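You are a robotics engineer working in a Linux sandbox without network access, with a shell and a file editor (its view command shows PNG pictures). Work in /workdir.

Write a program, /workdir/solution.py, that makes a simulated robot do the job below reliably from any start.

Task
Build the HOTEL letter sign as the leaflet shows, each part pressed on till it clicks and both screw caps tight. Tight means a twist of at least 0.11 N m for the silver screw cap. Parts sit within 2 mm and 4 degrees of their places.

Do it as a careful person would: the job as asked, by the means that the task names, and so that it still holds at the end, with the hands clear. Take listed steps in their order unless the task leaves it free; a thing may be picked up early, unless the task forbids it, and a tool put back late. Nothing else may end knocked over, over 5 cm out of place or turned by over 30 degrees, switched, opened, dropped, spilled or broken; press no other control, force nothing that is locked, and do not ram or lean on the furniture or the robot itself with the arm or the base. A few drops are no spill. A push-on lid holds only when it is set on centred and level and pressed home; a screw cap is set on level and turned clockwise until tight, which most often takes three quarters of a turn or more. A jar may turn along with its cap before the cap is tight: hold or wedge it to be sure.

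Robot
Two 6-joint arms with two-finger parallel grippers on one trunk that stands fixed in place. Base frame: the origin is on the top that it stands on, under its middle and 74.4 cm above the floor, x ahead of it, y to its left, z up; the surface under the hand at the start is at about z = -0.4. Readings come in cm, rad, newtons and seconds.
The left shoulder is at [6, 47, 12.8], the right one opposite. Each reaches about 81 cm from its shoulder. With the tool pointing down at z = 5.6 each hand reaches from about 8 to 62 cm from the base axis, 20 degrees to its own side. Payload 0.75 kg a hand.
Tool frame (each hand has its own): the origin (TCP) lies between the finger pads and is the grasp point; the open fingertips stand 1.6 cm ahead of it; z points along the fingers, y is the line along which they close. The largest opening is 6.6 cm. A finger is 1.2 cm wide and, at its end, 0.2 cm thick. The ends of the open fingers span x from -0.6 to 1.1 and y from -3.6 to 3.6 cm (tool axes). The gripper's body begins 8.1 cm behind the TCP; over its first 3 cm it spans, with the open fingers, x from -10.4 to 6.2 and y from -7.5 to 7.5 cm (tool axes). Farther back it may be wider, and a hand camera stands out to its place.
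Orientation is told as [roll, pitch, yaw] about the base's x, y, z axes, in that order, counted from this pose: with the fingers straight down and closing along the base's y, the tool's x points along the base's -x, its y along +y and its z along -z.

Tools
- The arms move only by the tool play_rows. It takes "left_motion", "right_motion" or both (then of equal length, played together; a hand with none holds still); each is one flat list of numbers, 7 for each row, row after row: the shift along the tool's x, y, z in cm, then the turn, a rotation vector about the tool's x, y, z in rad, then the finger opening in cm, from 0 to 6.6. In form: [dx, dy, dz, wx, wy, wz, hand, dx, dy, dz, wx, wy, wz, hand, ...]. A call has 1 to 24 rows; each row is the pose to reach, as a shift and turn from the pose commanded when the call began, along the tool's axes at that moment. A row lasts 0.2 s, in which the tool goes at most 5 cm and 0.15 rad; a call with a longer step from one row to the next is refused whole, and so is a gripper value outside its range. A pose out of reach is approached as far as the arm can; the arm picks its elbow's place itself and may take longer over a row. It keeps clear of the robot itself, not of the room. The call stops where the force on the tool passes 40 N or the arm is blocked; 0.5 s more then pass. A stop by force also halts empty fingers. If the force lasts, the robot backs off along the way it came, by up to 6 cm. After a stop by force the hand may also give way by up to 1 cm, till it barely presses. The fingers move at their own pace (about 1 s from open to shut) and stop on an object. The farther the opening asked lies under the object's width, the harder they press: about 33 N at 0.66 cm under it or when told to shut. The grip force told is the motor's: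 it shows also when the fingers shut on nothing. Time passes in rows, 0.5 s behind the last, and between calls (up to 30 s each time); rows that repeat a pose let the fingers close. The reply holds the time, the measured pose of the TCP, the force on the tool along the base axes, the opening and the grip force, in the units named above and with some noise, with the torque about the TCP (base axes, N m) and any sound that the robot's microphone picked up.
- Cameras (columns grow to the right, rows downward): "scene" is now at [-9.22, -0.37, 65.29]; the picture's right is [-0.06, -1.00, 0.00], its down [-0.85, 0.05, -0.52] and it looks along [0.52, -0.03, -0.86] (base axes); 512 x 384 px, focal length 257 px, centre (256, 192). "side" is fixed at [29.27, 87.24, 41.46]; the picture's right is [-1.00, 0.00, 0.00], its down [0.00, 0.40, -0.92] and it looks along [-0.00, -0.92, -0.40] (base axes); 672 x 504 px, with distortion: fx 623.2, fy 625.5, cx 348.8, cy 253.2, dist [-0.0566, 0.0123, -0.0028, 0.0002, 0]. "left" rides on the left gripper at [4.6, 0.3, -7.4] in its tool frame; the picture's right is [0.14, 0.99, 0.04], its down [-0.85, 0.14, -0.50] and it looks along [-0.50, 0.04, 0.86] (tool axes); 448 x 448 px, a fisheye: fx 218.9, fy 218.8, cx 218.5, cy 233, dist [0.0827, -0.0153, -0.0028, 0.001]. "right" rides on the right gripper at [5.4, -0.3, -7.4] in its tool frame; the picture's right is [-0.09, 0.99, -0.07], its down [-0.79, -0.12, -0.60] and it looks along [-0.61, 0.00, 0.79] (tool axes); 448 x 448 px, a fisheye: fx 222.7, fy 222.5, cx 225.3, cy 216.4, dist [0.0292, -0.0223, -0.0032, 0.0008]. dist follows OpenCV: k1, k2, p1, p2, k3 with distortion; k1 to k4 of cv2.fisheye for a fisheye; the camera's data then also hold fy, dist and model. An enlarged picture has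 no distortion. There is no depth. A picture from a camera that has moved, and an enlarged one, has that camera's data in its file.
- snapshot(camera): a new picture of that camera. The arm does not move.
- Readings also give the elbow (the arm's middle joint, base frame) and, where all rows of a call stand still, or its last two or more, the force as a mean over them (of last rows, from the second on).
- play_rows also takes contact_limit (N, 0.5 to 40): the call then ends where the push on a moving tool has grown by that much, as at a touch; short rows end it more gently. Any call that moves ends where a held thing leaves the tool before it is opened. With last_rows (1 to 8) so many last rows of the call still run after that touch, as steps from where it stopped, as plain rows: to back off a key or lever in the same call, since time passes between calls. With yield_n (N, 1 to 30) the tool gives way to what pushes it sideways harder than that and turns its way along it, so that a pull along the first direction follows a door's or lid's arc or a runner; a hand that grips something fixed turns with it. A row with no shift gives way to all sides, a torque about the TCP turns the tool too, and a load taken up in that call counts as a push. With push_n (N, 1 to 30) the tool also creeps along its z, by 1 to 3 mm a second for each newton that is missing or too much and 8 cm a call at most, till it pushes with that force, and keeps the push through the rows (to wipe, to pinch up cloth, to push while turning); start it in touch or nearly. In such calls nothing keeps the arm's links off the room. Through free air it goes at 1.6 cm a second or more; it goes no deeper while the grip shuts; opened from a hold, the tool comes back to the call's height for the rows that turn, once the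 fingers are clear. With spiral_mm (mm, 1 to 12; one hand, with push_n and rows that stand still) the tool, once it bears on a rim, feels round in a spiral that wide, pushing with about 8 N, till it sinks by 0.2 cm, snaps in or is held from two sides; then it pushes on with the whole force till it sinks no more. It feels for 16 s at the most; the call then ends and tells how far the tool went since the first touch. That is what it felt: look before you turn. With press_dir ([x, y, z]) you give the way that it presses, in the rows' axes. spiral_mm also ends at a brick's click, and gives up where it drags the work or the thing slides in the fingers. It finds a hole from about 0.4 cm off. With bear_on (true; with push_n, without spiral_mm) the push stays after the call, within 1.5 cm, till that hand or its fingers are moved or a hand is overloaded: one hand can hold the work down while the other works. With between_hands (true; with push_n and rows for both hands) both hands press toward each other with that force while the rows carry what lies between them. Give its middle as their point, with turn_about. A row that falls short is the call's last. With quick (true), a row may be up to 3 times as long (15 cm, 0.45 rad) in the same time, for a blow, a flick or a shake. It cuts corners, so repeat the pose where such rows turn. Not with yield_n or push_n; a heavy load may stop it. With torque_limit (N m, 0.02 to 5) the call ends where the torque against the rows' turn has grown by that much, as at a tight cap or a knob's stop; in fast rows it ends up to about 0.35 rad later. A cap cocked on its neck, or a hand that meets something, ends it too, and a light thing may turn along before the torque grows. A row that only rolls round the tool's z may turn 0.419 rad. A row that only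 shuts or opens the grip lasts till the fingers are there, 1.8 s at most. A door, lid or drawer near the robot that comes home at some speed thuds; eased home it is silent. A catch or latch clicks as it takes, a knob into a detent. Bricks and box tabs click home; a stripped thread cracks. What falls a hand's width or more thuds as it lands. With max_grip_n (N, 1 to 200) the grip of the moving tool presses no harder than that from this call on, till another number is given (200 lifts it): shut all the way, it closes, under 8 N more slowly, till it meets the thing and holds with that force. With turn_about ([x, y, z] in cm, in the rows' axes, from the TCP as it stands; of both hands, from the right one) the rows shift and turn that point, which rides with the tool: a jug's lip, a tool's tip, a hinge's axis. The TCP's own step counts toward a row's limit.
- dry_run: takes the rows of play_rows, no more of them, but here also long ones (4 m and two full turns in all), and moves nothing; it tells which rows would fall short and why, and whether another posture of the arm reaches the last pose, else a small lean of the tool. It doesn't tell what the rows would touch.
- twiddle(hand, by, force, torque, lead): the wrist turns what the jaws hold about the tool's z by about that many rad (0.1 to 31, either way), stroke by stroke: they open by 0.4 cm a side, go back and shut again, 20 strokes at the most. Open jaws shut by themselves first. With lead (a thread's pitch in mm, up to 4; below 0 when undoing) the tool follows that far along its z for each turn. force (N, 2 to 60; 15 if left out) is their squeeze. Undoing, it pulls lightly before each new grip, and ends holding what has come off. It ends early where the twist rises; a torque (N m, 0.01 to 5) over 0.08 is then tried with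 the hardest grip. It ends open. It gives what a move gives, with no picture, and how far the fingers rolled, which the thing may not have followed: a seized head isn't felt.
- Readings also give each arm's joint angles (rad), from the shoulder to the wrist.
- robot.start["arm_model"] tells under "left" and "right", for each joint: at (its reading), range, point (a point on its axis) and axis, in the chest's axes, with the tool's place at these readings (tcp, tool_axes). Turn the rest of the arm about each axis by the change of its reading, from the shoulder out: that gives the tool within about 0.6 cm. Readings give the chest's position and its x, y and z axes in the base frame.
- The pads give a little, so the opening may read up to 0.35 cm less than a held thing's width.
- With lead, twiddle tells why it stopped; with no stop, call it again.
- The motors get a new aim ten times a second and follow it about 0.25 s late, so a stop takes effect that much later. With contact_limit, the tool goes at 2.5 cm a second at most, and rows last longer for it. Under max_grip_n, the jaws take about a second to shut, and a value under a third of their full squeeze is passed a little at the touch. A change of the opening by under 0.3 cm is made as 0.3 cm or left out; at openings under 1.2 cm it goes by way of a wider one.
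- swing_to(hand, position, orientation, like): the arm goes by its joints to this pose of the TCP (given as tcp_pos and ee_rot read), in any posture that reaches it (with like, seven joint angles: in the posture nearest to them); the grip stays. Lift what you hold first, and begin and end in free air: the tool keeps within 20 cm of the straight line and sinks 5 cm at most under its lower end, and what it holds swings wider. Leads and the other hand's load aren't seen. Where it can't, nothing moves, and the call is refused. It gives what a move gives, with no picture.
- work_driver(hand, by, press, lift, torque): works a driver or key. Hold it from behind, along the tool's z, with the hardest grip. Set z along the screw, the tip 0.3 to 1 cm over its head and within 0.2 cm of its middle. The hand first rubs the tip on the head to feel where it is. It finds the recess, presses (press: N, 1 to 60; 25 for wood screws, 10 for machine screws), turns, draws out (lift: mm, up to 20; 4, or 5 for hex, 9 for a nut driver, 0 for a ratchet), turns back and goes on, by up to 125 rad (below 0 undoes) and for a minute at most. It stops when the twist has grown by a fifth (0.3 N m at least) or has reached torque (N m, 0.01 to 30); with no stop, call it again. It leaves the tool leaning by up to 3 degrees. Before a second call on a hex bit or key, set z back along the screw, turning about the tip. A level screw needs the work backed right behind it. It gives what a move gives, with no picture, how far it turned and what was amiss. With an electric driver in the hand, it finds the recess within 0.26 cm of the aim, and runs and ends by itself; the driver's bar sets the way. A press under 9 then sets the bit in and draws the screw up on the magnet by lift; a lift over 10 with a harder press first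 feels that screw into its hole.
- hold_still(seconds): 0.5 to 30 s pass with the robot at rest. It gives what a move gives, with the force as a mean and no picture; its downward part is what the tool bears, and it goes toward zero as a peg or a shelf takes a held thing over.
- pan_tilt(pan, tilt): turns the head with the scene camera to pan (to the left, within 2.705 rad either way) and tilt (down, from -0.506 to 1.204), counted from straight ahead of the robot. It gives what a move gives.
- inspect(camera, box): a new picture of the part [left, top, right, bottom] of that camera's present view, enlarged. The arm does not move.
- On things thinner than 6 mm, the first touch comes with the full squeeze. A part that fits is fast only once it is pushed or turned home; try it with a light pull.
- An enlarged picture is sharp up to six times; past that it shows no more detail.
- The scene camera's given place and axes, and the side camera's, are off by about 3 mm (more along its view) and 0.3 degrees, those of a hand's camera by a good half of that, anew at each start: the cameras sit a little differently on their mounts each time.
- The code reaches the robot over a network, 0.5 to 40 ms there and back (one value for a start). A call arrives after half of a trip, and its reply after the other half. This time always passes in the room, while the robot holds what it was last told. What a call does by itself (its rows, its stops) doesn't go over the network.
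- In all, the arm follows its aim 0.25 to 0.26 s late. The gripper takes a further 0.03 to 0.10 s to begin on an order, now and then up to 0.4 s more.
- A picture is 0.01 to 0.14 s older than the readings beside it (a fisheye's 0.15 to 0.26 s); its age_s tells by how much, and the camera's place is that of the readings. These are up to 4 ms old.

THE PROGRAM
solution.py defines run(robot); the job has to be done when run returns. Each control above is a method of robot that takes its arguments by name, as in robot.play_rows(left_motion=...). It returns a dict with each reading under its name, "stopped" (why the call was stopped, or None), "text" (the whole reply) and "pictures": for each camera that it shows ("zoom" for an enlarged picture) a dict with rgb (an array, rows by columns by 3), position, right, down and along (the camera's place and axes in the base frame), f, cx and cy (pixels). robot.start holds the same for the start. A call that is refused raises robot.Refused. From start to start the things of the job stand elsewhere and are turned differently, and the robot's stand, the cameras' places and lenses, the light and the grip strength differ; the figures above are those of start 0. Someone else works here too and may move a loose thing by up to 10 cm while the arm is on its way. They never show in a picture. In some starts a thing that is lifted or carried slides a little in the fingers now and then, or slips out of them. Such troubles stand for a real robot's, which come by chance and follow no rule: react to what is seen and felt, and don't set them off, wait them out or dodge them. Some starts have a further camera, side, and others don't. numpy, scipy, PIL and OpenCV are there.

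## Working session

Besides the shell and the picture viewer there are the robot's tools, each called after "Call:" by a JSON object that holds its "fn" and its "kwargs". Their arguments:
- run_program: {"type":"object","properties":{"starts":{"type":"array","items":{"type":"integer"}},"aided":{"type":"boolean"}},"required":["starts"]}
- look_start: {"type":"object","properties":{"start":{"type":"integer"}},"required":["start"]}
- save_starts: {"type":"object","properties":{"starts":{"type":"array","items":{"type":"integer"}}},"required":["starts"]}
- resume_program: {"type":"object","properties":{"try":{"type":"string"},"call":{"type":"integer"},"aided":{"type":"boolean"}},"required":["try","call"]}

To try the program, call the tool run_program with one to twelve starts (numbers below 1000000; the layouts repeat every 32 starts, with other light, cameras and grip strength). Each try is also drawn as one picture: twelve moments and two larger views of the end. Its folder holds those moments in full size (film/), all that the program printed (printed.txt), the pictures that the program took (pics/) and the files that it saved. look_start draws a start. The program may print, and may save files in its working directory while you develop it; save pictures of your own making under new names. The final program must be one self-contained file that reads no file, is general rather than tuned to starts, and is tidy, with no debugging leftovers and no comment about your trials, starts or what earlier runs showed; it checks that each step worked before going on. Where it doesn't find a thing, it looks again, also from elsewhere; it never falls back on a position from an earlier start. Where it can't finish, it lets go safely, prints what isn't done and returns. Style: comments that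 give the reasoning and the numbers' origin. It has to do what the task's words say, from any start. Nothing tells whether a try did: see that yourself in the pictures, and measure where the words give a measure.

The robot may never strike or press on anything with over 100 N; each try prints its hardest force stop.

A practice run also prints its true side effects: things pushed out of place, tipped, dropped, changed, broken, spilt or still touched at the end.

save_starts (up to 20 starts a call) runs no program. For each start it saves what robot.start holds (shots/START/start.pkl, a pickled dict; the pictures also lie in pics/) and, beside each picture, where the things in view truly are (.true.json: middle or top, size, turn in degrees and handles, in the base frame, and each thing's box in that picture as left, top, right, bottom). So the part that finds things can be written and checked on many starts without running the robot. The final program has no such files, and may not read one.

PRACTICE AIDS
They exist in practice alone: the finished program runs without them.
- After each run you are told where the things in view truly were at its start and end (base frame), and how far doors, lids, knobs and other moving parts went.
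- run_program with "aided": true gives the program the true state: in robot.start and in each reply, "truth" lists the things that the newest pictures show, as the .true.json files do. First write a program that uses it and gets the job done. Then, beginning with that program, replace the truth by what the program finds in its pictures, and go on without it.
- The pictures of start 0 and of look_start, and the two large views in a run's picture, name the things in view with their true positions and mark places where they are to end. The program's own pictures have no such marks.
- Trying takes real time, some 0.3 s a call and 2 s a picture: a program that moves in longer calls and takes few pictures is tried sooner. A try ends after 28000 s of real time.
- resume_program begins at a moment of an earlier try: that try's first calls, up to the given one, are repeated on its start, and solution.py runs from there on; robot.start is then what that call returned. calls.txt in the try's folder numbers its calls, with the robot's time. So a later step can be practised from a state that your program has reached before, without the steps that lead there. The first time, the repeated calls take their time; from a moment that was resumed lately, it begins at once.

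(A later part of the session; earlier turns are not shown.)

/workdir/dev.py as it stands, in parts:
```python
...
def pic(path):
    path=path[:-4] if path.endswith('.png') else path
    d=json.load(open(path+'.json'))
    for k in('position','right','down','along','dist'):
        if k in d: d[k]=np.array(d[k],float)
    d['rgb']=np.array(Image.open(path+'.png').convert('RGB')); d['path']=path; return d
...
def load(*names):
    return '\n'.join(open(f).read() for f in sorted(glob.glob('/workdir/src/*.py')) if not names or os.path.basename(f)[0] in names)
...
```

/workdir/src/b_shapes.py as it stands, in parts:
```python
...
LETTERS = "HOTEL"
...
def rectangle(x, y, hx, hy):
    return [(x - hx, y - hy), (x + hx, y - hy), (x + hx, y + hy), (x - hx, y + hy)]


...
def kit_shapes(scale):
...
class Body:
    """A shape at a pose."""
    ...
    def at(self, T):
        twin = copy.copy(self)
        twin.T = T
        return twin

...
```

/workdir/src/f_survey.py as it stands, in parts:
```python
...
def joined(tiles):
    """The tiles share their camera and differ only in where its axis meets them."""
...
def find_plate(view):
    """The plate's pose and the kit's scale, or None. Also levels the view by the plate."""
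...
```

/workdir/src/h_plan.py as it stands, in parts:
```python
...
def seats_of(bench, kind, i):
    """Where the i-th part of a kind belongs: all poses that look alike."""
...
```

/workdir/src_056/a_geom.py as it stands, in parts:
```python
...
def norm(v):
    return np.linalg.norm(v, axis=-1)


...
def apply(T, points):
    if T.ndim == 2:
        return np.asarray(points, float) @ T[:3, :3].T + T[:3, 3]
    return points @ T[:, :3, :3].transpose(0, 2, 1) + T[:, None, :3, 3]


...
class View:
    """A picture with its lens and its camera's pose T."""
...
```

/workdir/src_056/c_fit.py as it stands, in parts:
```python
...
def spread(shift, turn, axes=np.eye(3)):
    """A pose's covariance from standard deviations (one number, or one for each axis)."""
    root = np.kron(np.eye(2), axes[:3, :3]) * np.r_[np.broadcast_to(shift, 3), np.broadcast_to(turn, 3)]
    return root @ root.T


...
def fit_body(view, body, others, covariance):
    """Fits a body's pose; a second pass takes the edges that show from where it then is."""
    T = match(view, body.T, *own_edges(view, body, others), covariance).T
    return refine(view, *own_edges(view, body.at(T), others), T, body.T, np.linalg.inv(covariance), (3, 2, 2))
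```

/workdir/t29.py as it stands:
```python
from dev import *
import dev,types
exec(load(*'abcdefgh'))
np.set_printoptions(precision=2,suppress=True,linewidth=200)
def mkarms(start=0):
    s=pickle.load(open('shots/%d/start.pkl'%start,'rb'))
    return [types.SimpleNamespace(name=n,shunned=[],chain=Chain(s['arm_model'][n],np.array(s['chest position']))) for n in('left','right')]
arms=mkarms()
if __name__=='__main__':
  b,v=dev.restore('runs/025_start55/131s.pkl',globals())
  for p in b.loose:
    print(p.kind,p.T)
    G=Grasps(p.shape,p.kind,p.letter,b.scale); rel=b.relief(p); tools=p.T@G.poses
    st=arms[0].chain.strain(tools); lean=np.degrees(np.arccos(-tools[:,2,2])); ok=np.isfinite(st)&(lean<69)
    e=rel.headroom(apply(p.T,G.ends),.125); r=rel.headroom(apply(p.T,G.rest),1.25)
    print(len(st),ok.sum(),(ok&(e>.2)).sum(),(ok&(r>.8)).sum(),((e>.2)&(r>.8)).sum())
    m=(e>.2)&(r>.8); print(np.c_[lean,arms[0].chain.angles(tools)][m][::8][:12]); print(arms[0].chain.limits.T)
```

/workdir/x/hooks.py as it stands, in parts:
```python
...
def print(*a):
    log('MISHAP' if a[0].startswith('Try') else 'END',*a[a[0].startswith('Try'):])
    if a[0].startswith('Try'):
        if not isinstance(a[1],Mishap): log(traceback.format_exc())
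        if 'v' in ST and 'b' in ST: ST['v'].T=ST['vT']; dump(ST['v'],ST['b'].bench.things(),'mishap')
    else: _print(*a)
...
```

View /workdir/v/a.png

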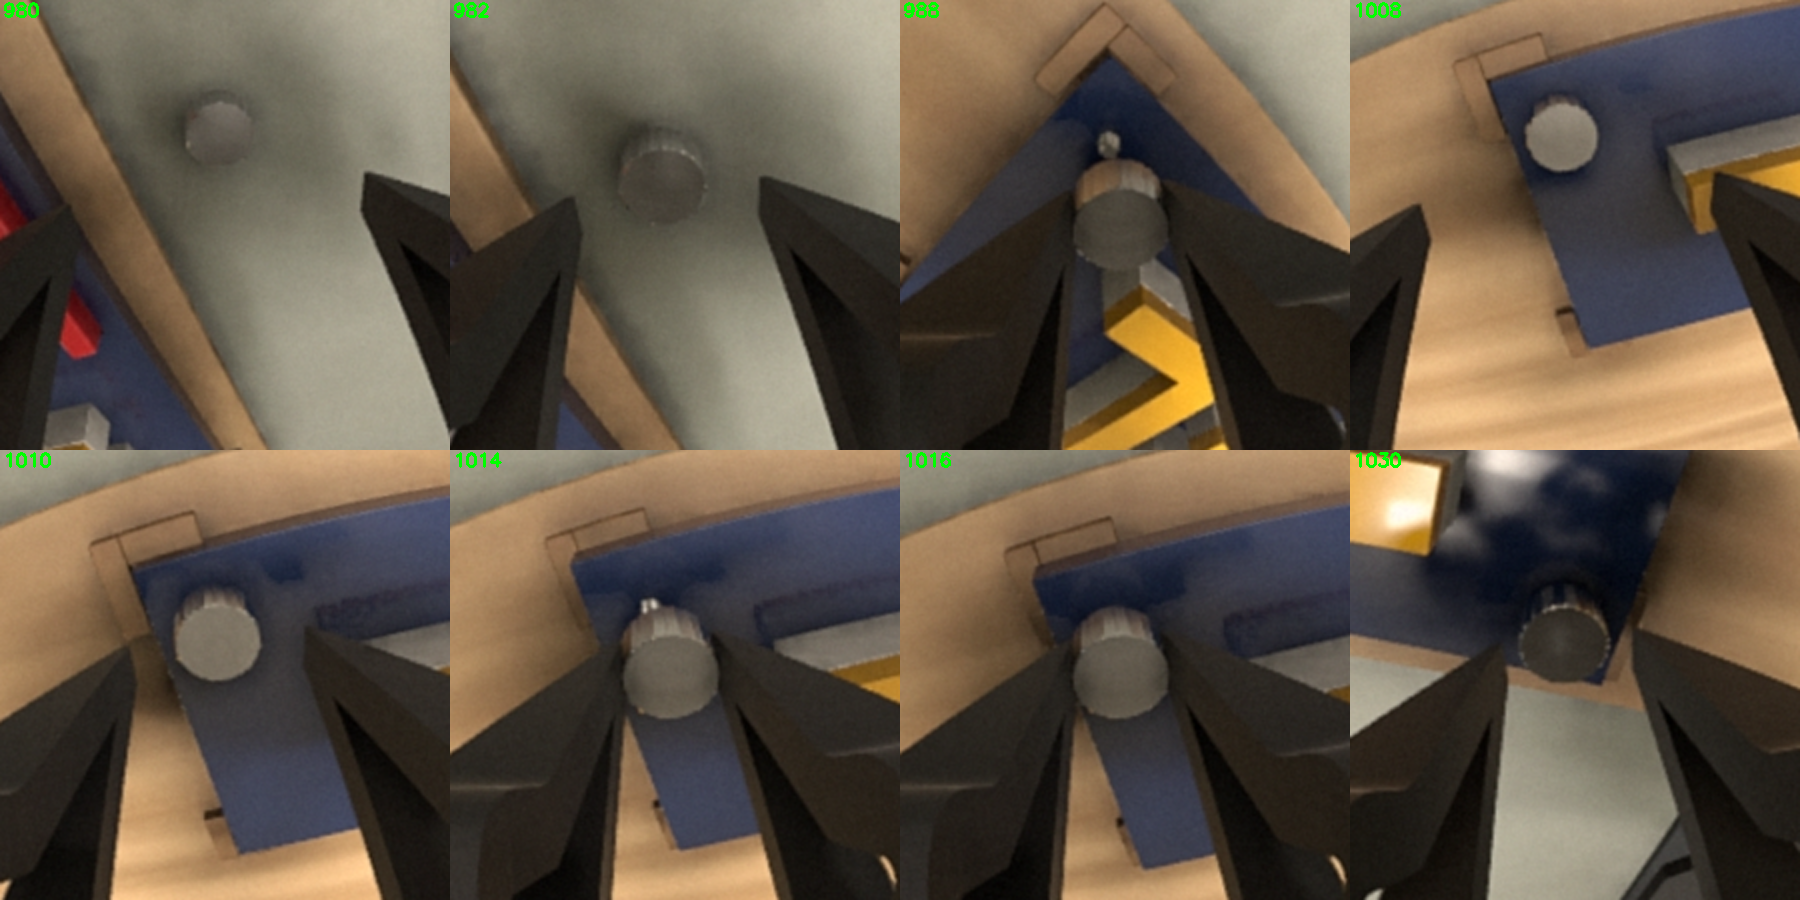

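```bash
cd /workdir; cat src/b_shapes.py
```

```text
# --------------------------------------------------------------------------
# Shapes. The sizes are those of a kit of medium size, measured by fitting
# these outlines to close-up pictures. A kit is larger or smaller as a whole,
# by a factor that the program finds for itself.
# --------------------------------------------------------------------------

SIZE = dict(
    plate_x=23.5, plate_y=6.5, plate_z=1.1,        # half length, half width, thickness
    pitch=7.8, row_y=1.4, groove_y=-4.8,           # letter spacing; letter and bar lines
    play=0.03, slot_z=0.46, groove_z=0.46,         # the recesses' clearance and depths
    stud_x=21.75, stud_y=-4.6, stud_r=0.27, stud_z=0.86,
    letter_x=2.8, letter_y=4.0,                    # half width, half height
    stem=1.9, beam=1.7, e_beam=2.2,                # stroke widths; end of the E's middle beam
    o_outer=1.6, o_inner=0.35,                     # the O's corner radii
    block_z=2.2, face_z=1.0,
    peg_y=3.05, peg_r=0.3, peg_z=0.5, hole_r=0.32,
    module_x=0.6, module_y=2.0, module_z=1.35,
    led_y=1.15, led_r=0.33, led_z=0.09, chip=0.23,
    bar_x=0.6, bar_y=9.0, bar_z=1.7, module_bevel=0.1, bar_bevel=0.18,
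    cap_r=1.065, cap_z=1.5,                        # of its flat top, which is what shows
    mat_x=38.89, mat_front=-8.83, mat_back=27.02, mat_z=0.85,
    leaflet_x=21.6, leaflet_y=27.4, leaflet_lean=0.52,
)
LETTERS = "HOTEL"
OUTER, INNER, SMOOTH, PRINTED = range(4)           # kinds of edges


def hull(bottom, top):
    """The six planes of the solid between two rectangles (x0, x1, y0, y1, z)."""
    a, b = np.array(bottom, float), np.array(top, float)
    lean = (b[:4] - a[:4]) / (b[4] - a[4])
    normals = unit([(-1, 0, lean[0]), (1, 0, -lean[1]), (0, -1, lean[2]), (0, 1, -lean[3]),
                    (0, 0, -1), (0, 0, 1)])
    through = [a[[0, 2, 4]], a[[1, 3, 4]]] * 2 + [a[[0, 2, 4]], b[[0, 2, 4]]]
    return np.c_[normals, -(normals * through).sum(1)]


def rectangle(x, y, hx, hy):
    return [(x - hx, y - hy), (x + hx, y - hy), (x + hx, y + hy), (x - hx, y + hy)]


def circle(x, y, r, n=16):
    return [(x + r * np.cos(a), y + r * np.sin(a)) for a in np.arange(n) * 2 * np.pi / n]


def rounded(hx, hy, r, n):
    return [(x + r * np.cos(a), y + r * np.sin(a))
            for k, (x, y) in enumerate(rectangle(0, 0, hx - r, hy - r))
            for a in (k + 2 + np.linspace(0, 1, n)) * np.pi / 2]


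class Shape:
    """Points along a thing's edges (for pictures) and the solids that fill it."""

    def __init__(self, step, bevel=0.0):
        self.step, self.bevel = step, bevel
        self.rows, self.hulls, self.corners = [], [], []

    def edge(self, a, b, normals, spans, kind):
        """An edge between two faces, given by their normals and their extent from it."""
        a, b = np.array(a, float), np.array(b, float)
        n = max(1, round(norm(b - a) / self.step))
        for u in (np.arange(n) + 0.5) / n:
            self.rows.append(np.r_[a + u * (b - a), (b - a) / n, np.ravel(normals),
                                   np.ravel(spans), kind])

    def wall(self, outline, z0, z1, foot=OUTER):
        """An upright wall; the material lies to the left of the outline."""
        p = np.c_[outline, np.zeros(len(outline))]
        along = np.roll(p, -1, 0) - p
        out = unit(np.cross(along, UP))
        height = UP * (z1 - z0)
        for i, a in enumerate(p + UP * z0):
            b = a + along[i]
            self.edge(a + height, b + height, (UP, out[i]), (-out[i], -height), OUTER)
            if foot == OUTER:
                self.edge(a, b, (-UP, out[i]), (-out[i], height), OUTER)
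            elif foot == INNER:
                self.edge(a, b, (UP, out[i]), (out[i], height), INNER)
            normals = (out[i - 1], out[i])
            if np.cross(*normals)[2] > 0:
                if np.dot(*normals) > 0.5:
                    self.edge(a, a + height, normals, unit((-along[i - 1], along[i])), SMOOTH)
                else:
                    self.edge(a, a + height, normals, (-along[i - 1], along[i]), OUTER)

    def mark(self, outline, z):
        p = np.c_[outline, np.full(len(outline), z)]
        for a, b in zip(p, np.roll(p, -1, 0)):
            out = unit(np.cross(b - a, UP))
            self.edge(a, b, (UP, UP), (-out, out), PRINTED)

    def box(self, x0, x1, y0, y1, z0, z1):
        self.hulls.append(hull((x0, x1, y0, y1, z0), (x0, x1, y0, y1, z1)))
        self.corners += itertools.product((x0, x1), (y0, y1), (z0, z1))
        return self

    def done(self, scale=1.0):
        rows = np.reshape(self.rows, (-1, 19))
        self.points, self.tangents = rows[:, :3] * scale, rows[:, 3:6] * scale
        self.normals = rows[:, 6:12].reshape(-1, 2, 3)
        self.spans = rows[:, 12:18].reshape(-1, 2, 3) * scale
        self.kinds = rows[:, 18]
        self.hulls = np.reshape(self.hulls, (-1, 6, 4)) * [1, 1, 1, scale]
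        self.corners = np.array(self.corners) * scale
        self.radius = norm(self.corners).max()
        self.half = abs(self.points).max(0, initial=0)
        # Points well inside: from any side, a picture shows the thing's colour there.
        tries = np.random.default_rng(0).uniform(-1, 1, (600, 3)) * self.half
        self.core = tries[self.distance(tries) < -0.3][:30]
        return self

    def distance(self, points):
        """A lower bound of the points' distance from the solid, negative inside."""
        return (self._along_normals(points) + self.hulls[..., 3]).max(-1).min(-1)

    def _along_normals(self, vectors):
        return np.tensordot(vectors, self.hulls[..., :3], (-1, -1))

    def entry(self, starts, rays):
        """After which share of its length each ray enters the solid; 1 if it doesn't."""
        rate = self._along_normals(rays) + 1e-12
        crossing = -(self._along_normals(starts) + self.hulls[..., 3]) / rate
        enter = np.where(rate < 0, crossing, 0).max(-1)
        leave = np.where(rate > 0, crossing, 1).min(-1)
        return np.where(enter < leave, enter, 1).min(-1)


def letter_strokes(letter):
    """A letter's outlines, the rectangles that cover it, and its pegs' places."""
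    x, y, stem, beam = (SIZE[k] for k in ("letter_x", "letter_y", "stem", "beam"))
    a, b, c, t, e = x - stem, y - beam, beam / 2, stem / 2, SIZE["e_beam"]
    px, py = x - t, SIZE["peg_y"]
    left, right, top, bottom = (-x, -a, -y, y), (a, x, -y, y), (-x, x, b, y), (-x, x, -y, -b)
    if letter == "H":
        return ([[(-x, -y), (-a, -y), (-a, -c), (a, -c), (a, -y), (x, -y), (x, y), (a, y),
                  (a, c), (-a, c), (-a, y), (-x, y)]],
                [left, right, (-x, x, -c, c)], [(-px, py), (px, -py)])
    if letter == "O":
        cut = SIZE["o_outer"] / 2
        return ([rounded(x, y, SIZE["o_outer"], 7), rounded(a, b, SIZE["o_inner"], 3)[::-1]],
                [(-x, -a, cut - y, y - cut), (a, x, cut - y, y - cut),
                 (cut - x, x - cut, b, y), (cut - x, x - cut, -y, -b)], [(0, y - c), (0, c - y)])
    if letter == "T":
        return ([[(-t, -y), (t, -y), (t, b), (x, b), (x, y), (-x, y), (-x, b), (-t, b)]],
                [(-t, t, -y, y), top], [(0, py), (0, -py)])
    if letter == "E":
        return ([[(-x, -y), (x, -y), (x, -b), (-a, -b), (-a, -c), (e, -c), (e, c), (-a, c),
                  (-a, b), (x, b), (x, y), (-x, y)]],
                [left, top, bottom, (-x, e, -c, c)], [(-px, py), (-px, -py)])
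    return ([[(-x, -y), (x, -y), (x, -b), (-a, -b), (-a, y), (-x, y)]],
            [left, bottom], [(-px, py), (px, c - y)])


def letter_shape(letter, kind):
    shape, z = Shape(0.2), SIZE[kind + "_z"] / 2
    outlines, strokes, pegs = letter_strokes(letter)
    for outline in outlines:
        shape.wall(outline, -z, z)
    for stroke in strokes:
        shape.box(*stroke, -z, z)
    r = SIZE["peg_r"]
    for x, y in pegs if kind == "block" else ():
        shape.box(x - r, x + r, y - r, y + r, z, z + SIZE["peg_z"])
    return shape


def brick_shape(kind):
    x, y, z = SIZE[kind + "_x"], SIZE[kind + "_y"], SIZE[kind + "_z"] / 2
    shape = Shape(0.12 if kind == "module" else 0.2, SIZE[kind + "_bevel"])
    shape.wall(rectangle(0, 0, x, y), -z, z)
    shape.box(-x, x, -y, y, -z, z)
    if kind == "module":
        shape.mark(rectangle(0, 0, SIZE["chip"], SIZE["chip"]), z)
        for side in (-1, 1):
            shape.mark(circle(0, side * SIZE["led_y"], SIZE["led_r"]), z + SIZE["led_z"] / 2)
    return shape


def cap_shape():
    shape, r, z = Shape(0.12), SIZE["cap_r"], SIZE["cap_z"] / 2
    shape.wall(circle(0, 0, r, 48), -z, z)
    for a in np.radians((15, 35, 55, 75)):
        shape.box(-r * np.cos(a), r * np.cos(a), -r * np.sin(a), r * np.sin(a), -z, z)
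    return shape


def holes_shape(kind, letter):
    """The holes in the underside of a letter or cap, as they would show on top were it flipped."""
    shape, z = Shape(0.06), SIZE[kind + "_z"] / 2
    if kind == "block":
        x = slot_x(LETTERS.index(letter)) - (LETTERS.index(letter) - 2) * SIZE["pitch"]
        holes = [rectangle(x, 0, SIZE["module_x"] + SIZE["play"], SIZE["module_y"] + SIZE["play"])]
    else:
        holes = [circle(x, y, SIZE["hole_r"]) for x, y in (letter_strokes(letter)[2] if letter else [(0, 0)])]
    for hole in holes:
        shape.mark(hole @ flip(letter)[:2, :2], z)
    return shape.box(0, 0.01, 0, 0.01, 0, 0.01)


def flip(letter):
    """The half turn that lays a part upside down and keeps its outline, unless it is an L."""
    return pose(turn=(np.pi, 0, 0) if letter == "E" else (0, np.pi, 0))


def slot_x(i):
    """A module sits under its letter's left stem, or under the T's only one."""
    stem = 0 if LETTERS[i] == "T" else SIZE["stem"] / 2 - SIZE["letter_x"]
    return (i - 2) * SIZE["pitch"] + stem


def plate_shape():
    """The plate: origin in the middle of its top, x as one reads, y up the letters."""
    s, shape = SIZE, Shape(0.2)
    x, y, z = s["plate_x"], s["plate_y"], s["plate_z"]
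    shape.wall(rectangle(0, 0, x, y), -z, 0)
    slots = [rectangle(slot_x(i), s["row_y"], s["module_x"] + s["play"], s["module_y"] + s["play"])
             for i in range(5)]
    groove = [rectangle(0, s["groove_y"], s["bar_y"] + s["play"], s["bar_x"] + s["play"])]
    y0 = -y
    for recesses, depth in ((groove, s["groove_z"]), (slots, s["slot_z"])):
        x0, low, high = -x, recesses[0][0][1], recesses[0][2][1]
        shape.box(-x, x, y0, low, -z, 0)
        for recess in recesses:
            shape.wall(recess[::-1], -depth, 0, foot=INNER)
            shape.box(x0, recess[0][0], low, high, -z, 0)
            x0 = recess[1][0]
        shape.box(x0, x, low, high, -z, 0).box(-x, x, low, high, -z, -depth)
        y0 = high
    shape.box(-x, x, y0, y, -z, 0)
    for side in (-1, 1):
        x, y, r = side * s["stud_x"], s["stud_y"], s["stud_r"]
        shape.wall(circle(x, y, r, 12), 0, s["stud_z"])
        shape.box(x - r * 0.7, x + r * 0.7, y - r * 0.7, y + r * 0.7, 0, s["stud_z"])
    return shape


def mat_shape():
    """The wooden mat with the plate's four corner stops, in the plate's frame."""
    s, shape = SIZE, Shape(0.3)
    x, front, back, top = s["mat_x"], s["mat_front"], s["mat_back"], -s["plate_z"]
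    shape.wall([(-x, front), (x, front), (x, back), (-x, back)], top - s["mat_z"], top)
    shape.box(-x, x, front, back, top - s["mat_z"], top)
    for x, y in rectangle(0, 0, s["plate_x"] - 0.6, s["plate_y"] - 0.6):
        shape.box(x - 1.7, x + 1.7, y - 1.7, y + 1.7, top, -0.3)
    return shape


def kit_shapes(scale):
    shapes = {("plate", ""): plate_shape(), ("mat", ""): mat_shape(), ("cap", ""): cap_shape(),
              ("module", ""): brick_shape("module"), ("bar", ""): brick_shape("bar")}
    for kind, letter in itertools.product(("block", "face"), LETTERS):
        shapes[kind, letter] = letter_shape(letter, kind)
    for key in [("cap", ""), *itertools.product(("block", "face"), "HOTE")]:
        shapes[(*key, "holes")] = holes_shape(*key)
    return {key: shape.done(scale) for key, shape in shapes.items()}


class Body:
    """A shape at a pose."""

    def __init__(self, shape, T, kind="", letter=""):
        self.shape, self.T, self.kind, self.letter = shape, T, kind, letter
        # For the four long faces of a module or bar, from its z on: known
        # to be the top (1), known not to be (-1), or not known (0).
        self.tops = np.zeros(4)
        self.seat = None                           # the number of the seat that it was put into
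        self.fast, self.doubts = False, 0          # clicked or tight there; vain attempts at that
        self.bottomed = False                      # the last press found it all the way down
        self.twists = []                           # the torques read while a cap was turned
        self.was_fast = False                      # until something nearby was heard to come loose

    def at(self, T):
        twin = copy.copy(self)
        twin.T = T
        return twin

    def points(self):
        return apply(self.T, self.shape.points)

    def distance(self, points):
        return self.shape.distance(apply(inv(self.T), points))

    def entry(self, starts, rays):
        return self.shape.entry(apply(inv(self.T), starts), rays @ self.T[:3, :3])


class Relief:
    """The height of the bench and of what stands on it, on a grid finer than a fingertip is thick."""

    CELL, CORNER, CELLS = 0.125, np.array([-10, -70]), np.array([680, 1120])

    def __init__(self, heights, bodies):
        self.heights = np.array(np.broadcast_to(heights, self.CELLS), np.float32)
        self.widened = {0: self.heights}
        for body in bodies:
            xs, ys = self._cells(apply(body.T, body.shape.corners))
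            for x in range(xs.min(), xs.max() + 1, 20):
                patch = np.s_[x:min(x + 20, xs.max() + 1), ys.min():ys.max() + 1]
                tops = 40 - 50 * body.entry(self.points(40, patch), -50 * UP)
                self.heights[patch] = np.maximum(self.heights[patch], tops)

    @classmethod
    def points(cls, z, patch=np.s_[:680, :1120]):
        x, y = np.mgrid[patch] * cls.CELL + cls.CORNER[:, None, None]
        return np.dstack([x, y, np.full_like(x, z)])

    def _cells(self, points):
        return tuple(np.clip(((points[..., k] - self.CORNER[k]) / self.CELL + 0.5).astype(int),
                             0, self.CELLS[k] - 1) for k in (0, 1))

    def under(self, points, margin=0):
        """The greatest height within the margin of each point."""
        if margin not in self.widened:
            n = round(margin / self.CELL)
            disc = np.uint8(np.hypot(*np.mgrid[-n:n + 1, -n:n + 1]) < n + 0.3)
            self.widened[margin] = cv2.dilate(self.heights, disc)
        return self.widened[margin][self._cells(points)]

    def headroom(self, points, margin=0):
        """How far a set of points (or each of many sets) stays above it all."""
        return (points[..., 2] - self.under(points, margin)).min(-1)
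```

```bash
cd /workdir; export OMP_NUM_THREADS=1 OPENBLAS_NUM_THREADS=1; ls x; cat build.py; cat ed.py; cat src/c_fit.py | sed -n 1,170p
```

```text
carve.py
devworld.py
dith.py
drop.py
dry.py
flip.py
hooks.py
open.py
place.py
pop.py
press.py
probe.py
r1.py
r2.py
res.py
slide.py
track.py
#!/usr/bin/env python3
"""build.py [letters] [extra.py]: concatenates src/*.py (and a dev extra) into solution.py"""
import sys,glob,os
a=sys.argv[1:]; letters=[x for x in a if not x.endswith('.py')]
fs=[f for f in sorted(glob.glob('/workdir/src/*.py')) if not letters or os.path.basename(f)[0] in letters[0]]+[x for x in a if x.endswith('.py')]
s=''.join(open(f).read() for f in fs); compile(s,'solution.py','exec'); open('/workdir/solution.py','w').write(s); print(len(s.splitlines()),'lines')
def sub(f,a,b):
    f=[x for x in __import__('glob').glob('/workdir/src/*.py') if x.split('/')[-1][0]==f][0] if len(f)==1 else f
    s=open(f).read(); assert s.count(a)==1,(f,s.count(a),a); open(f,'w').write(s.replace(a,b))
def span(f,a,z,b):
    f=[x for x in __import__('glob').glob('/workdir/src/*.py') if x.split('/')[-1][0]==f][0] if len(f)==1 else f
    s=open(f).read(); assert s.count(a)==1,(f,s.count(a),a); i=s.index(a); j=s.index(z,i+1) if z else len(s); open(f,'w').write(s[:i]+b+s[j:])


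# --------------------------------------------------------------------------
# Fitting shapes to the edges in pictures
# --------------------------------------------------------------------------

def hidden(eye, points, bodies):
    """Which points have one of the bodies between them and the eye."""
    out = np.zeros(len(points), bool)
    # The rays end 0.5 mm early, so that a face doesn't hide its own edge.
    ways = unit(points - eye)
    rays = points - eye - 0.05 * ways
    for body in bodies:
        near = np.flatnonzero(norm(np.cross(ways, body.T[:3, 3] - eye)) < body.shape.radius)
        if len(near):
            out[near] |= body.entry(eye, rays[near]) < 1
    return out


def visible_edges(view, bodies, others=(), spacing=3.0):
    """Points and tangents of the bodies' edges that the view can show."""
    eye, points, tangents = view.T[:3, 3], [], []
    for body in bodies:
        shape, R = body.shape, body.T[:3, :3]
        p, t, normals = body.points(), shape.tangents @ R.T, shape.normals @ R.T
        sight = unit(eye - p)
        front = np.einsum("nfi,ni->nf", normals, sight) > 0
        outline, crease = front[:, 0] != front[:, 1], front.all(1)
        keep = np.select([shape.kinds == OUTER, shape.kinds == SMOOTH],
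                         [outline | crease, outline], crease)
        pixels = view.project(p)
        along = view.project(p + t) - pixels
        # Thin the points to the spacing (golden-ratio steps spread them evenly).
        keep &= np.arange(len(p)) * 0.618034 % 1 < norm(along) / spacing
        keep &= view.shows(pixels)
        # The two edges of a face that looks 1 to 3 px wide blur into one
        # between them, so neither is used.
        across = (view.project(p[:, None] + 0.1 * shape.spans @ R.T) - pixels[:, None]) * 10
        width = abs(np.einsum("nfi,ni->nf", across, unit(along)[:, ::-1] * [1, -1]))
        keep &= ~(front & (width > 1) & (width < 3)).any(1) | (shape.kinds >= SMOOTH)
        keep[keep] = ~hidden(eye, p[keep], list(bodies) + list(others))
        if shape.bevel:
            corner = normals.sum(1) * (shape.kinds == OUTER)[:, None]
            side = unit(np.cross(t, sight))
            side *= np.sign((side * corner).sum(1))[:, None]
            p = p + shape.bevel * (np.where(outline[:, None], side, unit(corner)) - corner)
        points.append(p[keep])
        tangents.append(unit(t[keep]))
    return np.vstack(points), np.vstack(tangents)


def in_picture(view, points, tangents):
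    pixels = view.project(points)
    return pixels, unit(view.project(points + 0.01 * tangents) - pixels)


def edge_rates(view, T, points, tangents):
    """As in_picture, and how fast each edge moves sideways as T shifts and turns."""
    pixels, along = in_picture(view, points, tangents)
    shifts = (view.project(points[:, None] + 0.01 * np.eye(3)) - pixels[:, None]) * 100
    rate = np.einsum("nki,ni->nk", shifts, along[:, ::-1] * [1, -1])
    return pixels, along, np.c_[rate, np.cross(points - T[:3, 3], rate)]


def nearest_edges(view, pixels, along, reach):
    """For each point, the offset (px) to the likeliest edge across it, and its strength."""
    across = along[:, ::-1] * [1, -1]
    offsets = np.arange(-reach - 2, reach + 2.1, 0.5)
    spots = (pixels[:, None, None] + offsets[:, None, None] * across[:, None, None]
             + np.array([-1.5, 0, 1.5])[:, None] * along[:, None, None])
    profile = view.sample(spots).mean(2)
    slope = norm(profile[:, 4:] + profile[:, 3:-1] - profile[:, 1:-3] - profile[:, :-4]) / 3
    before, here, after = slope[:, :-2], slope[:, 1:-1], slope[:, 2:]
    place = offsets[3:-3] + 0.25 * (before - after) / np.minimum(before + after - 2 * here, -1e-6)
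    # Edges count by their contrast, so that shade doesn't weaken them.
    contrast = here / (profile.mean((1, 2))[:, None] + 30)
    strength = contrast ** 2 / (contrast ** 2 + 0.06 ** 2) * (here >= before) * (here > after)
    best = (strength * contrast ** 0.3 * np.exp(-(place / reach) ** 2)).argmax(1)
    rows = np.arange(len(best))
    return np.clip(place[rows, best], -reach - 1, reach + 1), strength[rows, best]


class Fit:
    """A pose, its inverse covariance, and how well edges (by their directions) agree with it:
    the number of points that do, their share, and their share in the worst direction."""

    def __init__(self, T, information, along, agreement):
        self.T, self.information, self.count = T, information, agreement.sum()
        self.score = self.count / max(len(agreement), 1)
        weights = (along @ np.transpose(circle(0, 0, 1))) ** 4
        self.worst = ((agreement @ weights + 0.2) / (weights.sum(0) + 0.2)).min()


def refine(view, points, tangents, T, prior, stiffness, reaches=(5, 4, 3, 2, 2, 2)):
    """Moves the pose T until its edges, given in its own frame, lie on those in the picture.
    The stiffness is the inverse covariance of gap(prior, T)."""
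    if not len(points):
        return Fit(prior, np.zeros((6, 6)), np.zeros((0, 2)), np.zeros(0))
    for reach in reaches:
        pixels, along, rate = edge_rates(view, T, apply(T, points), tangents @ T[:3, :3].T)
        offset, strength = nearest_edges(view, pixels, along, reach)
        strength = strength * view.shows(pixels)
        # A point is taken as good to 1 px: neighbours share most of their error.
        weighted = rate.T * strength / (1 + (offset / (0.55 * reach)) ** 2) ** 2
        T = moved(T, np.linalg.solve(weighted @ rate + stiffness, weighted @ offset + stiffness @ gap(T, prior)))
    return Fit(T, weighted @ rate, along, np.minimum(1, 1.5 * strength) * np.exp(-(offset / 1.3) ** 4))


def doubled(along):
    x, y = along[..., 0], along[..., 1]
    return np.stack([x * x - y * y, 2 * x * y], -1)


def spread(shift, turn, axes=np.eye(3)):
    """A pose's covariance from standard deviations (one number, or one for each axis)."""
    root = np.kron(np.eye(2), axes[:3, :3]) * np.r_[np.broadcast_to(shift, 3), np.broadcast_to(turn, 3)]
    return root @ root.T


def match(view, T, points, tangents, covariance, tries=4):
    """Like refine, but first combs through all poses that the covariance allows."""
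    prior, starts = T, [T]
    some = np.linspace(0, len(points) - 1, min(len(points), 120)).astype(int)
    arms, t = points[some] @ T[:3, :3].T, tangents[some] @ T[:3, :3].T
    if len(some) >= 6:
        # Find the six independent ways to be off, and how many pixels each makes.
        root = np.linalg.cholesky(covariance)
        rate = edge_rates(view, T, arms + T[:3, 3], t)[2] @ root
        _, pixels, ways = np.linalg.svd(rate / np.sqrt(len(some)), full_matrices=False)
        # Cover 2.5 standard deviations either way at about 2 px.
        count, random = int(np.prod(np.maximum(1, 2.5 * pixels))), np.random.default_rng(0)
        if count > 3:
            draws = random.uniform(-2.5, 2.5, (2 * min(count, 12000), 6)) * (pixels > 0.4)
            # Where those would be too many, it closes in on the best, to so many pixels.
            for width in (0, 5, 3, 2) if count > 12000 else (0,):
                if width:
                    draws = np.repeat(draws[np.argsort(scores)[-50:]], 120, 0)
                    draws += random.normal(0, np.minimum(0.7, 0.5 * width / pixels), draws.shape)
                steps = draws @ ways @ root.T
                scores = np.concatenate([agreements(view, T[:3, 3], arms, t, chunk)
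                                         for chunk in np.array_split(steps, len(steps) // 1000 + 1)])
            for _ in range(tries):
                best = scores.argmax()
                if scores[best] > 0:
                    starts.append(moved(T, steps[best]))
                scores[norm((draws - draws[best]) * pixels) < 2.5] = -1
    stiffness = np.linalg.inv(covariance)
    fits = [refine(view, points, tangents, start, prior, stiffness) for start in starts]
    return max(fits, key=lambda f: f.count - gap(prior, f.T) @ stiffness @ gap(prior, f.T) / 2)


def agreements(view, origin, arms, tangents, steps):
    """How well edges lie along the picture's after each of many small steps."""
    turns = steps[:, None, 3:]
    swing = np.cross(turns, arms)
    points = origin + steps[:, None, :3] + arms + swing + np.cross(turns, swing) / 2
    pixels, along = in_picture(view, points, tangents + np.cross(turns, tangents))
    return (view.sample(pixels, view.field) * doubled(along)).sum(2).mean(1)


def own_edges(view, body, others):
    """A body's visible edges in its own frame."""
    points, tangents = visible_edges(view, [body], others)
    return apply(inv(body.T), points), tangents @ body.T[:3, :3]


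def fit_body(view, body, others, covariance):
    """Fits a body's pose; a second pass takes the edges that show from where it then is."""
    T = match(view, body.T, *own_edges(view, body, others), covariance).T
    return refine(view, *own_edges(view, body.at(T), others), T, body.T, np.linalg.inv(covariance), (3, 2, 2))
```

```bash
cd /workdir; sed -n 50,110p src/a_geom.py; grep -n "def find_plate" -A48 src/f_survey.py; for r in 029 031 032 033 034 036 041 043 044 045 056 057 058 059; do echo $r $(ls runs/${r}_*/pics/*_zoom.png 2>/dev/null | wc -l); done
```

```text
    turn = np.asarray(turn, float)
    T[:3, :3] = turn if turn.ndim == 2 else cv2.Rodrigues(turn)[0]
    T[:3, 3] = shift
    return T


def flat(x, y, z, yaw):
    return pose((x, y, z), (0, 0, yaw))


def inv(T):
    return pose(-T[:3, :3].T @ T[:3, 3], T[:3, :3].T)


def apply(T, points):
    if T.ndim == 2:
        return np.asarray(points, float) @ T[:3, :3].T + T[:3, 3]
    return points @ T[:, :3, :3].transpose(0, 2, 1) + T[:, None, :3, 3]


def turn_of(R):
    return cv2.Rodrigues(np.ascontiguousarray(R[:3, :3]))[0].ravel()


def yaw_of(T):
    return np.arctan2(T[1, 0], T[0, 0])


def tilt_of(T):
    return np.arccos(np.clip(T[2, 2], -1, 1))


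def gap(A, B):
    """Shift and turn (in the outer frame's axes) that lead from A to B."""
    return np.r_[B[:3, 3] - A[:3, 3], turn_of(B[:3, :3] @ A[:3, :3].T)]


def moved(T, step):
    """The inverse of gap: moved(A, gap(A, B)) is B."""
    return pose(T[:3, 3] + step[:3], pose(turn=step[3:])[:3, :3] @ T[:3, :3])


def raised(T, height):
    return pose((0, 0, height)) @ T


def levelled(T):
    """T turned so that its axis nearest to the vertical is vertical."""
    k = np.argmax(abs(T[2, :3]))
    axis = np.cross(T[:3, k] * np.sign(T[2, k]), UP)
    return moved(T, np.r_[0, 0, 0, unit(axis) * np.arcsin(norm(axis))])


# --------------------------------------------------------------------------
# Pictures
# --------------------------------------------------------------------------

def edge_field(rgb, blur, least_contrast):
    """Edge directions as doubled-angle vectors, which cancel out in clutter."""
    smooth = cv2.GaussianBlur(rgb, (0, 0), 0.8)
    gx, gy = (cv2.Sobel(smooth, cv2.CV_32F, k, 1 - k, scale=0.125) for k in (1, 0))
49:def find_plate(view):
50-    """The plate's pose and the kit's scale, or None. Also levels the view by the plate."""
51-    r, g, b = cv2.split(cv2.GaussianBlur(view.rgb, (0, 0), 1) / table_grey(view))
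52-    blue = np.uint8((b > 1.3 * r) & (b > 1.2 * g))  # halfway from grey to the plate's colour
53-    outlines = cv2.findContours(blue, cv2.RETR_EXTERNAL, cv2.CHAIN_APPROX_NONE)[0]
54-    if not outlines:
55-        return None
56-    top = TABLE_Z + MAT_Z + SIZE["plate_z"]
57-    rim = view.on_level(max(outlines, key=cv2.contourArea)[:, 0], top)
58-    (x, y), (a, b), angle = cv2.minAreaRect(np.float32(rim[:, :2]))
59-    # One picture can't tell a small plate from a far one, so a plate of medium
60-    # size is fitted at the distance where it looks right, and then slid along
61-    # the line of sight, and scaled, until it lies on the mat.
62-    eye = view.T[:3, 3]
63-    middle = eye + ((x, y, top) - eye) * (2 * SIZE["plate_x"] + 0.3) / max(a, b)
64-    yaw = np.radians(angle if a > b else angle + 90)
65-    shape, fits = plate_shape().done(), []
66-    for turn in (0, np.pi):
67-        plate = Body(shape, flat(*middle, yaw + turn))
68-        plate.T = fit_body(view, plate, [], spread((0.3, 0.3, 0.8), 0.005, view.T)).T
69-        fits.append(fit_body(view, plate, [], spread(0.3, 0.01)))
70-    fit = max(fits, key=lambda f: f.score)
71-    if fit.score < 0.7:
72-        return None
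73-    view.T = levelled(fit.T) @ inv(fit.T) @ view.T
74-    eye = view.T[:3, 3]
75-    scale = (top - eye[2]) / (fit.T[2, 3] - eye[2])
76-    return flat(*(eye + scale * (fit.T[:3, 3] - eye)), yaw_of(fit.T)), scale
77-
78-
79-def surroundings(plate, scale):
80-    """Boxes round the table, the wall behind it, the leaflet, the head's pole and the arms' feet."""
81-    def solid(T, *sides):
82-        return Body(Shape(1).box(*sides).done(), T, "room")
83-    table = raised(plate, -(SIZE["plate_z"] + SIZE["mat_z"]) * scale)
84-    leaflet = plate @ pose((0, SIZE["leaflet_y"] * scale, -1.3), (-SIZE["leaflet_lean"], 0, 0))
85-    x = SIZE["leaflet_x"] * scale
86-    things = [solid(table, -120, 120, -60, 80, -5, 0), solid(table, -120, 120, 45, 80, 0, 38),
87-              solid(leaflet, -x, x, 0, 8, -5, 31),
88-              solid(pose(), -6, 5.5, -5.5, 5.5, -2, 3), solid(pose(), -12, 2.5, -3, 3, 0, 20)]
89-    # A foot is a thin octagon, 20 cm across, with a turret of 14 cm on it. The
90-    # shoulder above that always turns its narrow side to the hand.
91-    for side, (x, y) in itertools.product((-47, 47), ((10.2, 4.6), (7.4, 7.4), (4.6, 10.2))):
92-        things += [solid(pose((6, side, 0)), *np.multiply((-x, x, -y, y), share), -2, top)
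93-                   for share, top in ((1, 0.4), (0.68, 8), (0.35, 18))]
94-    return things
95-
96-
97-def tints(rgb, grey):
029 0
031 0
032 0
033 0
034 0
036 0
041 0
043 0
044 0
045 0
056 0
057 444
058 996
059 552
```

```bash
cd /workdir; export OMP_NUM_THREADS=1 OPENBLAS_NUM_THREADS=1; cat > t74.py <<'E'
# lift of the plate's corners (mm) in the last survey of each run, from a fit with free tilt
from t29 import *
import t29,sys,types
def measure(w,plate,others,T0,k):
    f0=fit_body(w,plate.at(T0),others,spread((.3,.3,.01),(1e-4,1e-4,.01)))
    f=fit_body(w,plate.at(T0),others,spread((.3,.3,.3),(.01,.015,.01),T0))
    C=np.array([(x,y,0) for x,y in rectangle(0,0,23.5*k,6.5*k)])
    d=10*(apply(f.T,C)-apply(T0,C))
    return '%.2f -> %.2f lift %s shift %.1f'%(f0.score,f.score,np.round(d[:,2],1),norm(d[:,:2]).max())
for run in sys.argv[1:]:
  for d in sorted(glob.glob('runs/%s_*'%run)):
    S=sorted(glob.glob(d+'/*s.pkl'))
    if S:
        T0=pickle.load(open(S[0],'rb'))[1]
        v,T,k,grey,cl,(L,Se)=pickle.load(open(S[-1],'rb')); w=View.__new__(View); vars(w).update(v); w.rgb=np.float32(w.rgb)
        sh=kit_shapes(k); print(d[5:],len(Se),measure(w,Body(sh['plate',''],T),[Body(sh[a,c],P,a,c) for a,c,P in L+Se],T0,k),flush=True)
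        continue
    Z=sorted(glob.glob(d+'/pics/*_zoom.png'),key=lambda f:int(os.path.basename(f).split('_')[0])); N=[int(os.path.basename(f).split('_')[0]) for f in Z]
    if not Z: continue
    n=next((i for i in range(1,len(N)) if N[i]!=N[i-1]+1),len(N))
    v=joined([pic(f) for f in Z[:n]]); T,k=find_plate(v); w=joined([pic(f) for f in Z[-n:]]); w.T=v.T
    sh=kit_shapes(k); b=types.SimpleNamespace(plate=Body(sh['plate',''],T),scale=k,seated=[])
    for kind,cnt in(('block',5),('face',5),('bar',1),('cap',2)):
        for i in range(cnt):
            L=LETTERS[i] if cnt==5 else ''; p=Body(sh[kind,L],seats_of(b,kind,i)[0],kind,L); p.seat=i; b.seated.append(p)
    print(d[5:],18,measure(w,b.plate,b.seated,T,k),flush=True)
E
(python3 t74.py 059 058 057 056 045 > o1.txt 2>&1 &); python3 t74.py 044 043 041 036 034 > o2.txt 2>&1; sleep 20; cat o1.txt o2.txt
```

```text
059_start214 18 0.98 -> 0.98 lift [-0.3  0.4  0.4 -0.3] shift 1.3
059_start215 18 0.98 -> 0.98 lift [ 0.6 -0.4 -0.5  0.5] shift 1.4
059_start216 18 0.98 -> 0.98 lift [0.5 0.1 0.  0.4] shift 1.6
059_start217 18 0.98 -> 0.98 lift [-0.5  0.5  0.5 -0.5] shift 1.3
059_start218 18 0.98 -> 0.99 lift [-0.1  0.4  0.4 -0.2] shift 1.1
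059_start219 18 0.98 -> 0.98 lift [0.2 0.3 0.3 0.3] shift 1.4
059_start220 18 0.98 -> 0.98 lift [0.1 0.1 0.  0. ] shift 1.2
059_start221 18 0.97 -> 0.97 lift [ 0.3 -0.  -0.1  0.3] shift 1.1
059_start222 18 0.97 -> 0.97 lift [ 0.   0.2  0.1 -0.1] shift 1.2
059_start223 18 0.97 -> 0.97 lift [ 0.5 -0.1 -0.1  0.5] shift 1.2
059_start224 18 0.97 -> 0.97 lift [-0.8 -0.1 -0.1 -0.9] shift 1.0
059_start225 18 0.81 -> 0.90 lift [0.4 6.5 6.3 0.1] shift 6.3
058_start202 18 0.97 -> 0.98 lift [-0.6  0.5  0.5 -0.6] shift 2.0
058_start203 18 0.97 -> 0.97 lift [ 0.3  0.  -0.   0.3] shift 1.4
058_start204 18 0.98 -> 0.98 lift [-0.1  0.2  0.1 -0.1] shift 1.1
058_start205 18 0.97 -> 0.97 lift [0.2 0.3 0.2 0.1] shift 0.9
058_start206 18 0.97 -> 0.97 lift [0.  0.1 0.2 0. ] shift 1.3
058_start207 9 0.81 -> 0.80 lift [-1.6 -0.2  0.2 -1.3] shift 6.8
058_start208 18 0.97 -> 0.97 lift [-0.4 -0.   0.2 -0.2] shift 1.3
058_start209 18 0.97 -> 0.97 lift [ 0.  -0.   0.   0.1] shift 0.2
058_start210 18 0.97 -> 0.98 lift [1.3 1.7 1.7 1.3] shift 2.0
058_start211 18 0.98 -> 0.98 lift [ 0.   0.3  0.2 -0. ] shift 1.0
058_start212 18 0.96 -> 0.96 lift [0.4 1.1 1.  0.3] shift 1.9
058_start213 18 0.97 -> 0.97 lift [-0.   0.1 -0.  -0.2] shift 3.8
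057_start190 18 0.98 -> 0.98 lift [ 0.3 -0.  -0.1  0.2] shift 1.0
057_start191 18 0.98 -> 0.98 lift [ 0.2 -0.  -0.1  0.1] shift 0.9
057_start192 18 0.98 -> 0.98 lift [-0.7  0.6  0.6 -0.7] shift 0.5
057_start193 18 0.97 -> 0.97 lift [ 0.4 -0.  -0.1  0.3] shift 1.3
057_start194 18 0.97 -> 0.97 lift [-0.4 -0.1 -0.  -0.4] shift 1.4
057_start195 18 0.99 -> 0.99 lift [ 0.8 -0.5 -0.6  0.6] shift 1.8
057_start196 18 0.98 -> 0.98 lift [ 0.2 -0.2 -0.2  0.3] shift 1.3
057_start197 18 0.98 -> 0.98 lift [-0.3  0.4  0.3 -0.3] shift 1.1
057_start198 18 0.97 -> 0.97 lift [-0.3  0.2  0.2 -0.2] shift 1.1
057_start199 18 0.97 -> 0.97 lift [-0.2 -0.2 -0.2 -0.2] shift 1.0
057_start200 18 0.97 -> 0.97 lift [-0.2 -0.3 -0.3 -0.2] shift 1.3
057_start201 18 0.98 -> 0.98 lift [-0.6  0.1  0.1 -0.5] shift 1.5
045_start166 18 0.98 -> 0.98 lift [-0.1  0.5  0.5 -0.1] shift 1.6
045_start167 18 0.97 -> 0.97 lift [-0.8  0.6  0.7 -0.7] shift 3.7
045_start168 18 0.98 -> 0.98 lift [0.3 0.6 0.5 0.2] shift 0.8
045_start173 18 0.98 -> 0.98 lift [ 0.6 -0.1 -0.1  0.6] shift 1.0
045_start174 18 0.97 -> 0.97 lift [ 0.3 -0.  -0.1  0.2] shift 1.2
045_start176 14 0.97 -> 0.97 lift [ 0.3 -0.3 -0.2  0.4] shift 1.3
044_start154 18 0.98 -> 0.98 lift [-0.4  0.4  0.4 -0.4] shift 1.2
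044_start155 18 0.97 -> 0.97 lift [0.3 0.3 0.2 0.2] shift 1.5
044_start156 18 0.97 -> 0.98 lift [0.2 1.  1.  0.2] shift 1.6
044_start157 18 0.98 -> 0.98 lift [-0.3  0.3  0.3 -0.3] shift 1.2
044_start158 18 0.97 -> 0.98 lift [0.8 1.  0.9 0.7] shift 1.3
044_start159 18 0.98 -> 0.98 lift [ 0.7 -0.3 -0.4  0.6] shift 1.4
044_start160 18 0.97 -> 0.97 lift [-0.5  0.4  0.5 -0.5] shift 0.9
044_start161 18 0.97 -> 0.97 lift [0.3 0.2 0.1 0.2] shift 1.3
044_start162 18 0.97 -> 0.97 lift [ 0.1  0.5  0.3 -0. ] shift 1.9
044_start163 18 0.97 -> 0.97 lift [-0.1  0.1  0.2 -0.1] shift 1.2
044_start164 18 0.98 -> 0.98 lift [0.7 0.2 0.1 0.7] shift 1.2
044_start165 18 0.97 -> 0.97 lift [-0.2  0.2  0.3 -0.1] shift 1.3
043_start130 18 0.97 -> 0.97 lift [0.2 0.2 0.2 0.2] shift 0.8
043_start138 18 0.98 -> 0.98 lift [-0.4  0.2  0.3 -0.4] shift 1.1
043_start141 18 0.98 -> 0.98 lift [ 0.4 -0.8 -0.7  0.6] shift 0.6
043_start142 18 0.98 -> 0.98 lift [0.1 0.4 0.4 0.1] shift 1.4
043_start143 9 0.91 -> 0.89 lift [5.6 4.1 2.8 4.3] shift 5.3
043_start145 18 0.97 -> 0.97 lift [-0.2  0.2  0.2 -0.2] shift 1.0
043_start146 18 0.98 -> 0.98 lift [-0.1  0.3  0.3 -0.2] shift 1.0
043_start148 18 0.98 -> 0.98 lift [-0.2 -0.3 -0.2 -0.1] shift 1.6
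043_start150 4 0.95 -> 0.94 lift [ 0.4 -0.5 -0.5  0.5] shift 0.5
043_start151 16 0.94 -> 0.90 lift [-1.5  1.1  1.2 -1.3] shift 4.0
043_start152 18 0.98 -> 0.98 lift [0.2 0.  0.  0.2] shift 1.4
043_start153 18 0.97 -> 0.98 lift [-1.7  0.   0.1 -1.7] shift 1.1
041_start128 18 0.97 -> 0.97 lift [-0.7  0.5  0.5 -0.7] shift 1.3
041_start129 18 0.97 -> 0.97 lift [ 0.4 -0.1 -0.1  0.4] shift 1.0
041_start130 4 0.96 -> 0.96 lift [0.4 0.5 0.5 0.4] shift 0.3
041_start131 18 0.98 -> 0.98 lift [ 1.1 -0.   0.   1.1] shift 1.2
041_start132 18 0.98 -> 0.98 lift [-0.4 -0.6 -0.5 -0.3] shift 0.9
041_start133 18 0.97 -> 0.97 lift [-0.6  0.5  0.5 -0.6] shift 1.1
041_start134 18 0.98 -> 0.97 lift [0.1 0.1 0.1 0.1] shift 1.0
041_start136 18 0.96 -> 0.96 lift [ 0.1  0.4  0.3 -0. ] shift 1.3
041_start137 18 0.97 -> 0.97 lift [-0.1  0.2  0.2 -0.1] shift 1.3
041_start138 9 0.84 -> 0.83 lift [ 0.5 -0.2 -0.1  0.6] shift 1.0
041_start139 18 0.98 -> 0.98 lift [ 0.2 -0.  -0.   0.2] shift 1.0
041_start149 18 0.98 -> 0.98 lift [-0.1  0.2  0.2 -0.1] shift 0.8
036_start117 3 0.96 -> 0.96 lift [-0.   0.4  0.3 -0.1] shift 1.1
036_start118 18 0.97 -> 0.97 lift [ 0.2 -0.2 -0.2  0.2] shift 1.1
036_start119 18 0.98 -> 0.98 lift [-0.4  0.2  0.3 -0.3] shift 1.2
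036_start122 18 0.98 -> 0.98 lift [-0.6  0.2  0.3 -0.6] shift 1.6
036_start123 18 0.97 -> 0.97 lift [0.4 0.6 0.6 0.4] shift 0.5
036_start124 18 0.97 -> 0.97 lift [-0.9  0.7  0.8 -0.8] shift 1.1
036_start125 18 0.97 -> 0.97 lift [0.4 0.2 0.1 0.3] shift 0.7
036_start127 18 0.98 -> 0.98 lift [ 0.5 -0.3 -0.3  0.4] shift 1.2
036_start135 18 0.98 -> 0.98 lift [ 0.2 -0.1 -0.1  0.2] shift 0.9
036_start140 18 0.97 -> 0.97 lift [-0.4  0.5  0.5 -0.4] shift 0.9
036_start144 18 0.97 -> 0.97 lift [-0.8  0.4  0.5 -0.8] shift 1.1
036_start147 18 0.97 -> 0.98 lift [0.2 0.3 0.3 0.2] shift 1.3
034_start102 18 0.97 -> 0.97 lift [-0.9  0.3  0.3 -0.9] shift 0.8
034_start104 18 0.98 -> 0.97 lift [0.2 0.8 0.6 0. ] shift 1.0
034_start105 18 0.98 -> 0.98 lift [0.  0.4 0.5 0.1] shift 1.3
034_start106 18 0.97 -> 0.97 lift [-0.5  0.5  0.5 -0.5] shift 1.3
034_start107 18 0.98 -> 0.98 lift [ 0.2 -0.1 -0.1  0.2] shift 2.0
034_start108 18 0.97 -> 0.98 lift [-0.6  0.7  0.7 -0.6] shift 1.0
034_start109 18 0.97 -> 0.97 lift [ 0.1 -0.7 -0.8 -0.1] shift 0.9
034_start110 18 0.98 -> 0.98 lift [-0.   0.1  0.1 -0. ] shift 1.8
034_start111 18 0.98 -> 0.98 lift [-0.8  0.5  0.5 -0.8] shift 1.9
034_start112 18 0.98 -> 0.98 lift [-0.8  0.3  0.3 -0.7] shift 1.0
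034_start113 18 0.97 -> 0.97 lift [0.9 0.4 0.2 0.7] shift 1.3
034_start114 18 0.98 -> 0.98 lift [ 0.7 -0.2 -0.3  0.6] shift 1.3
```

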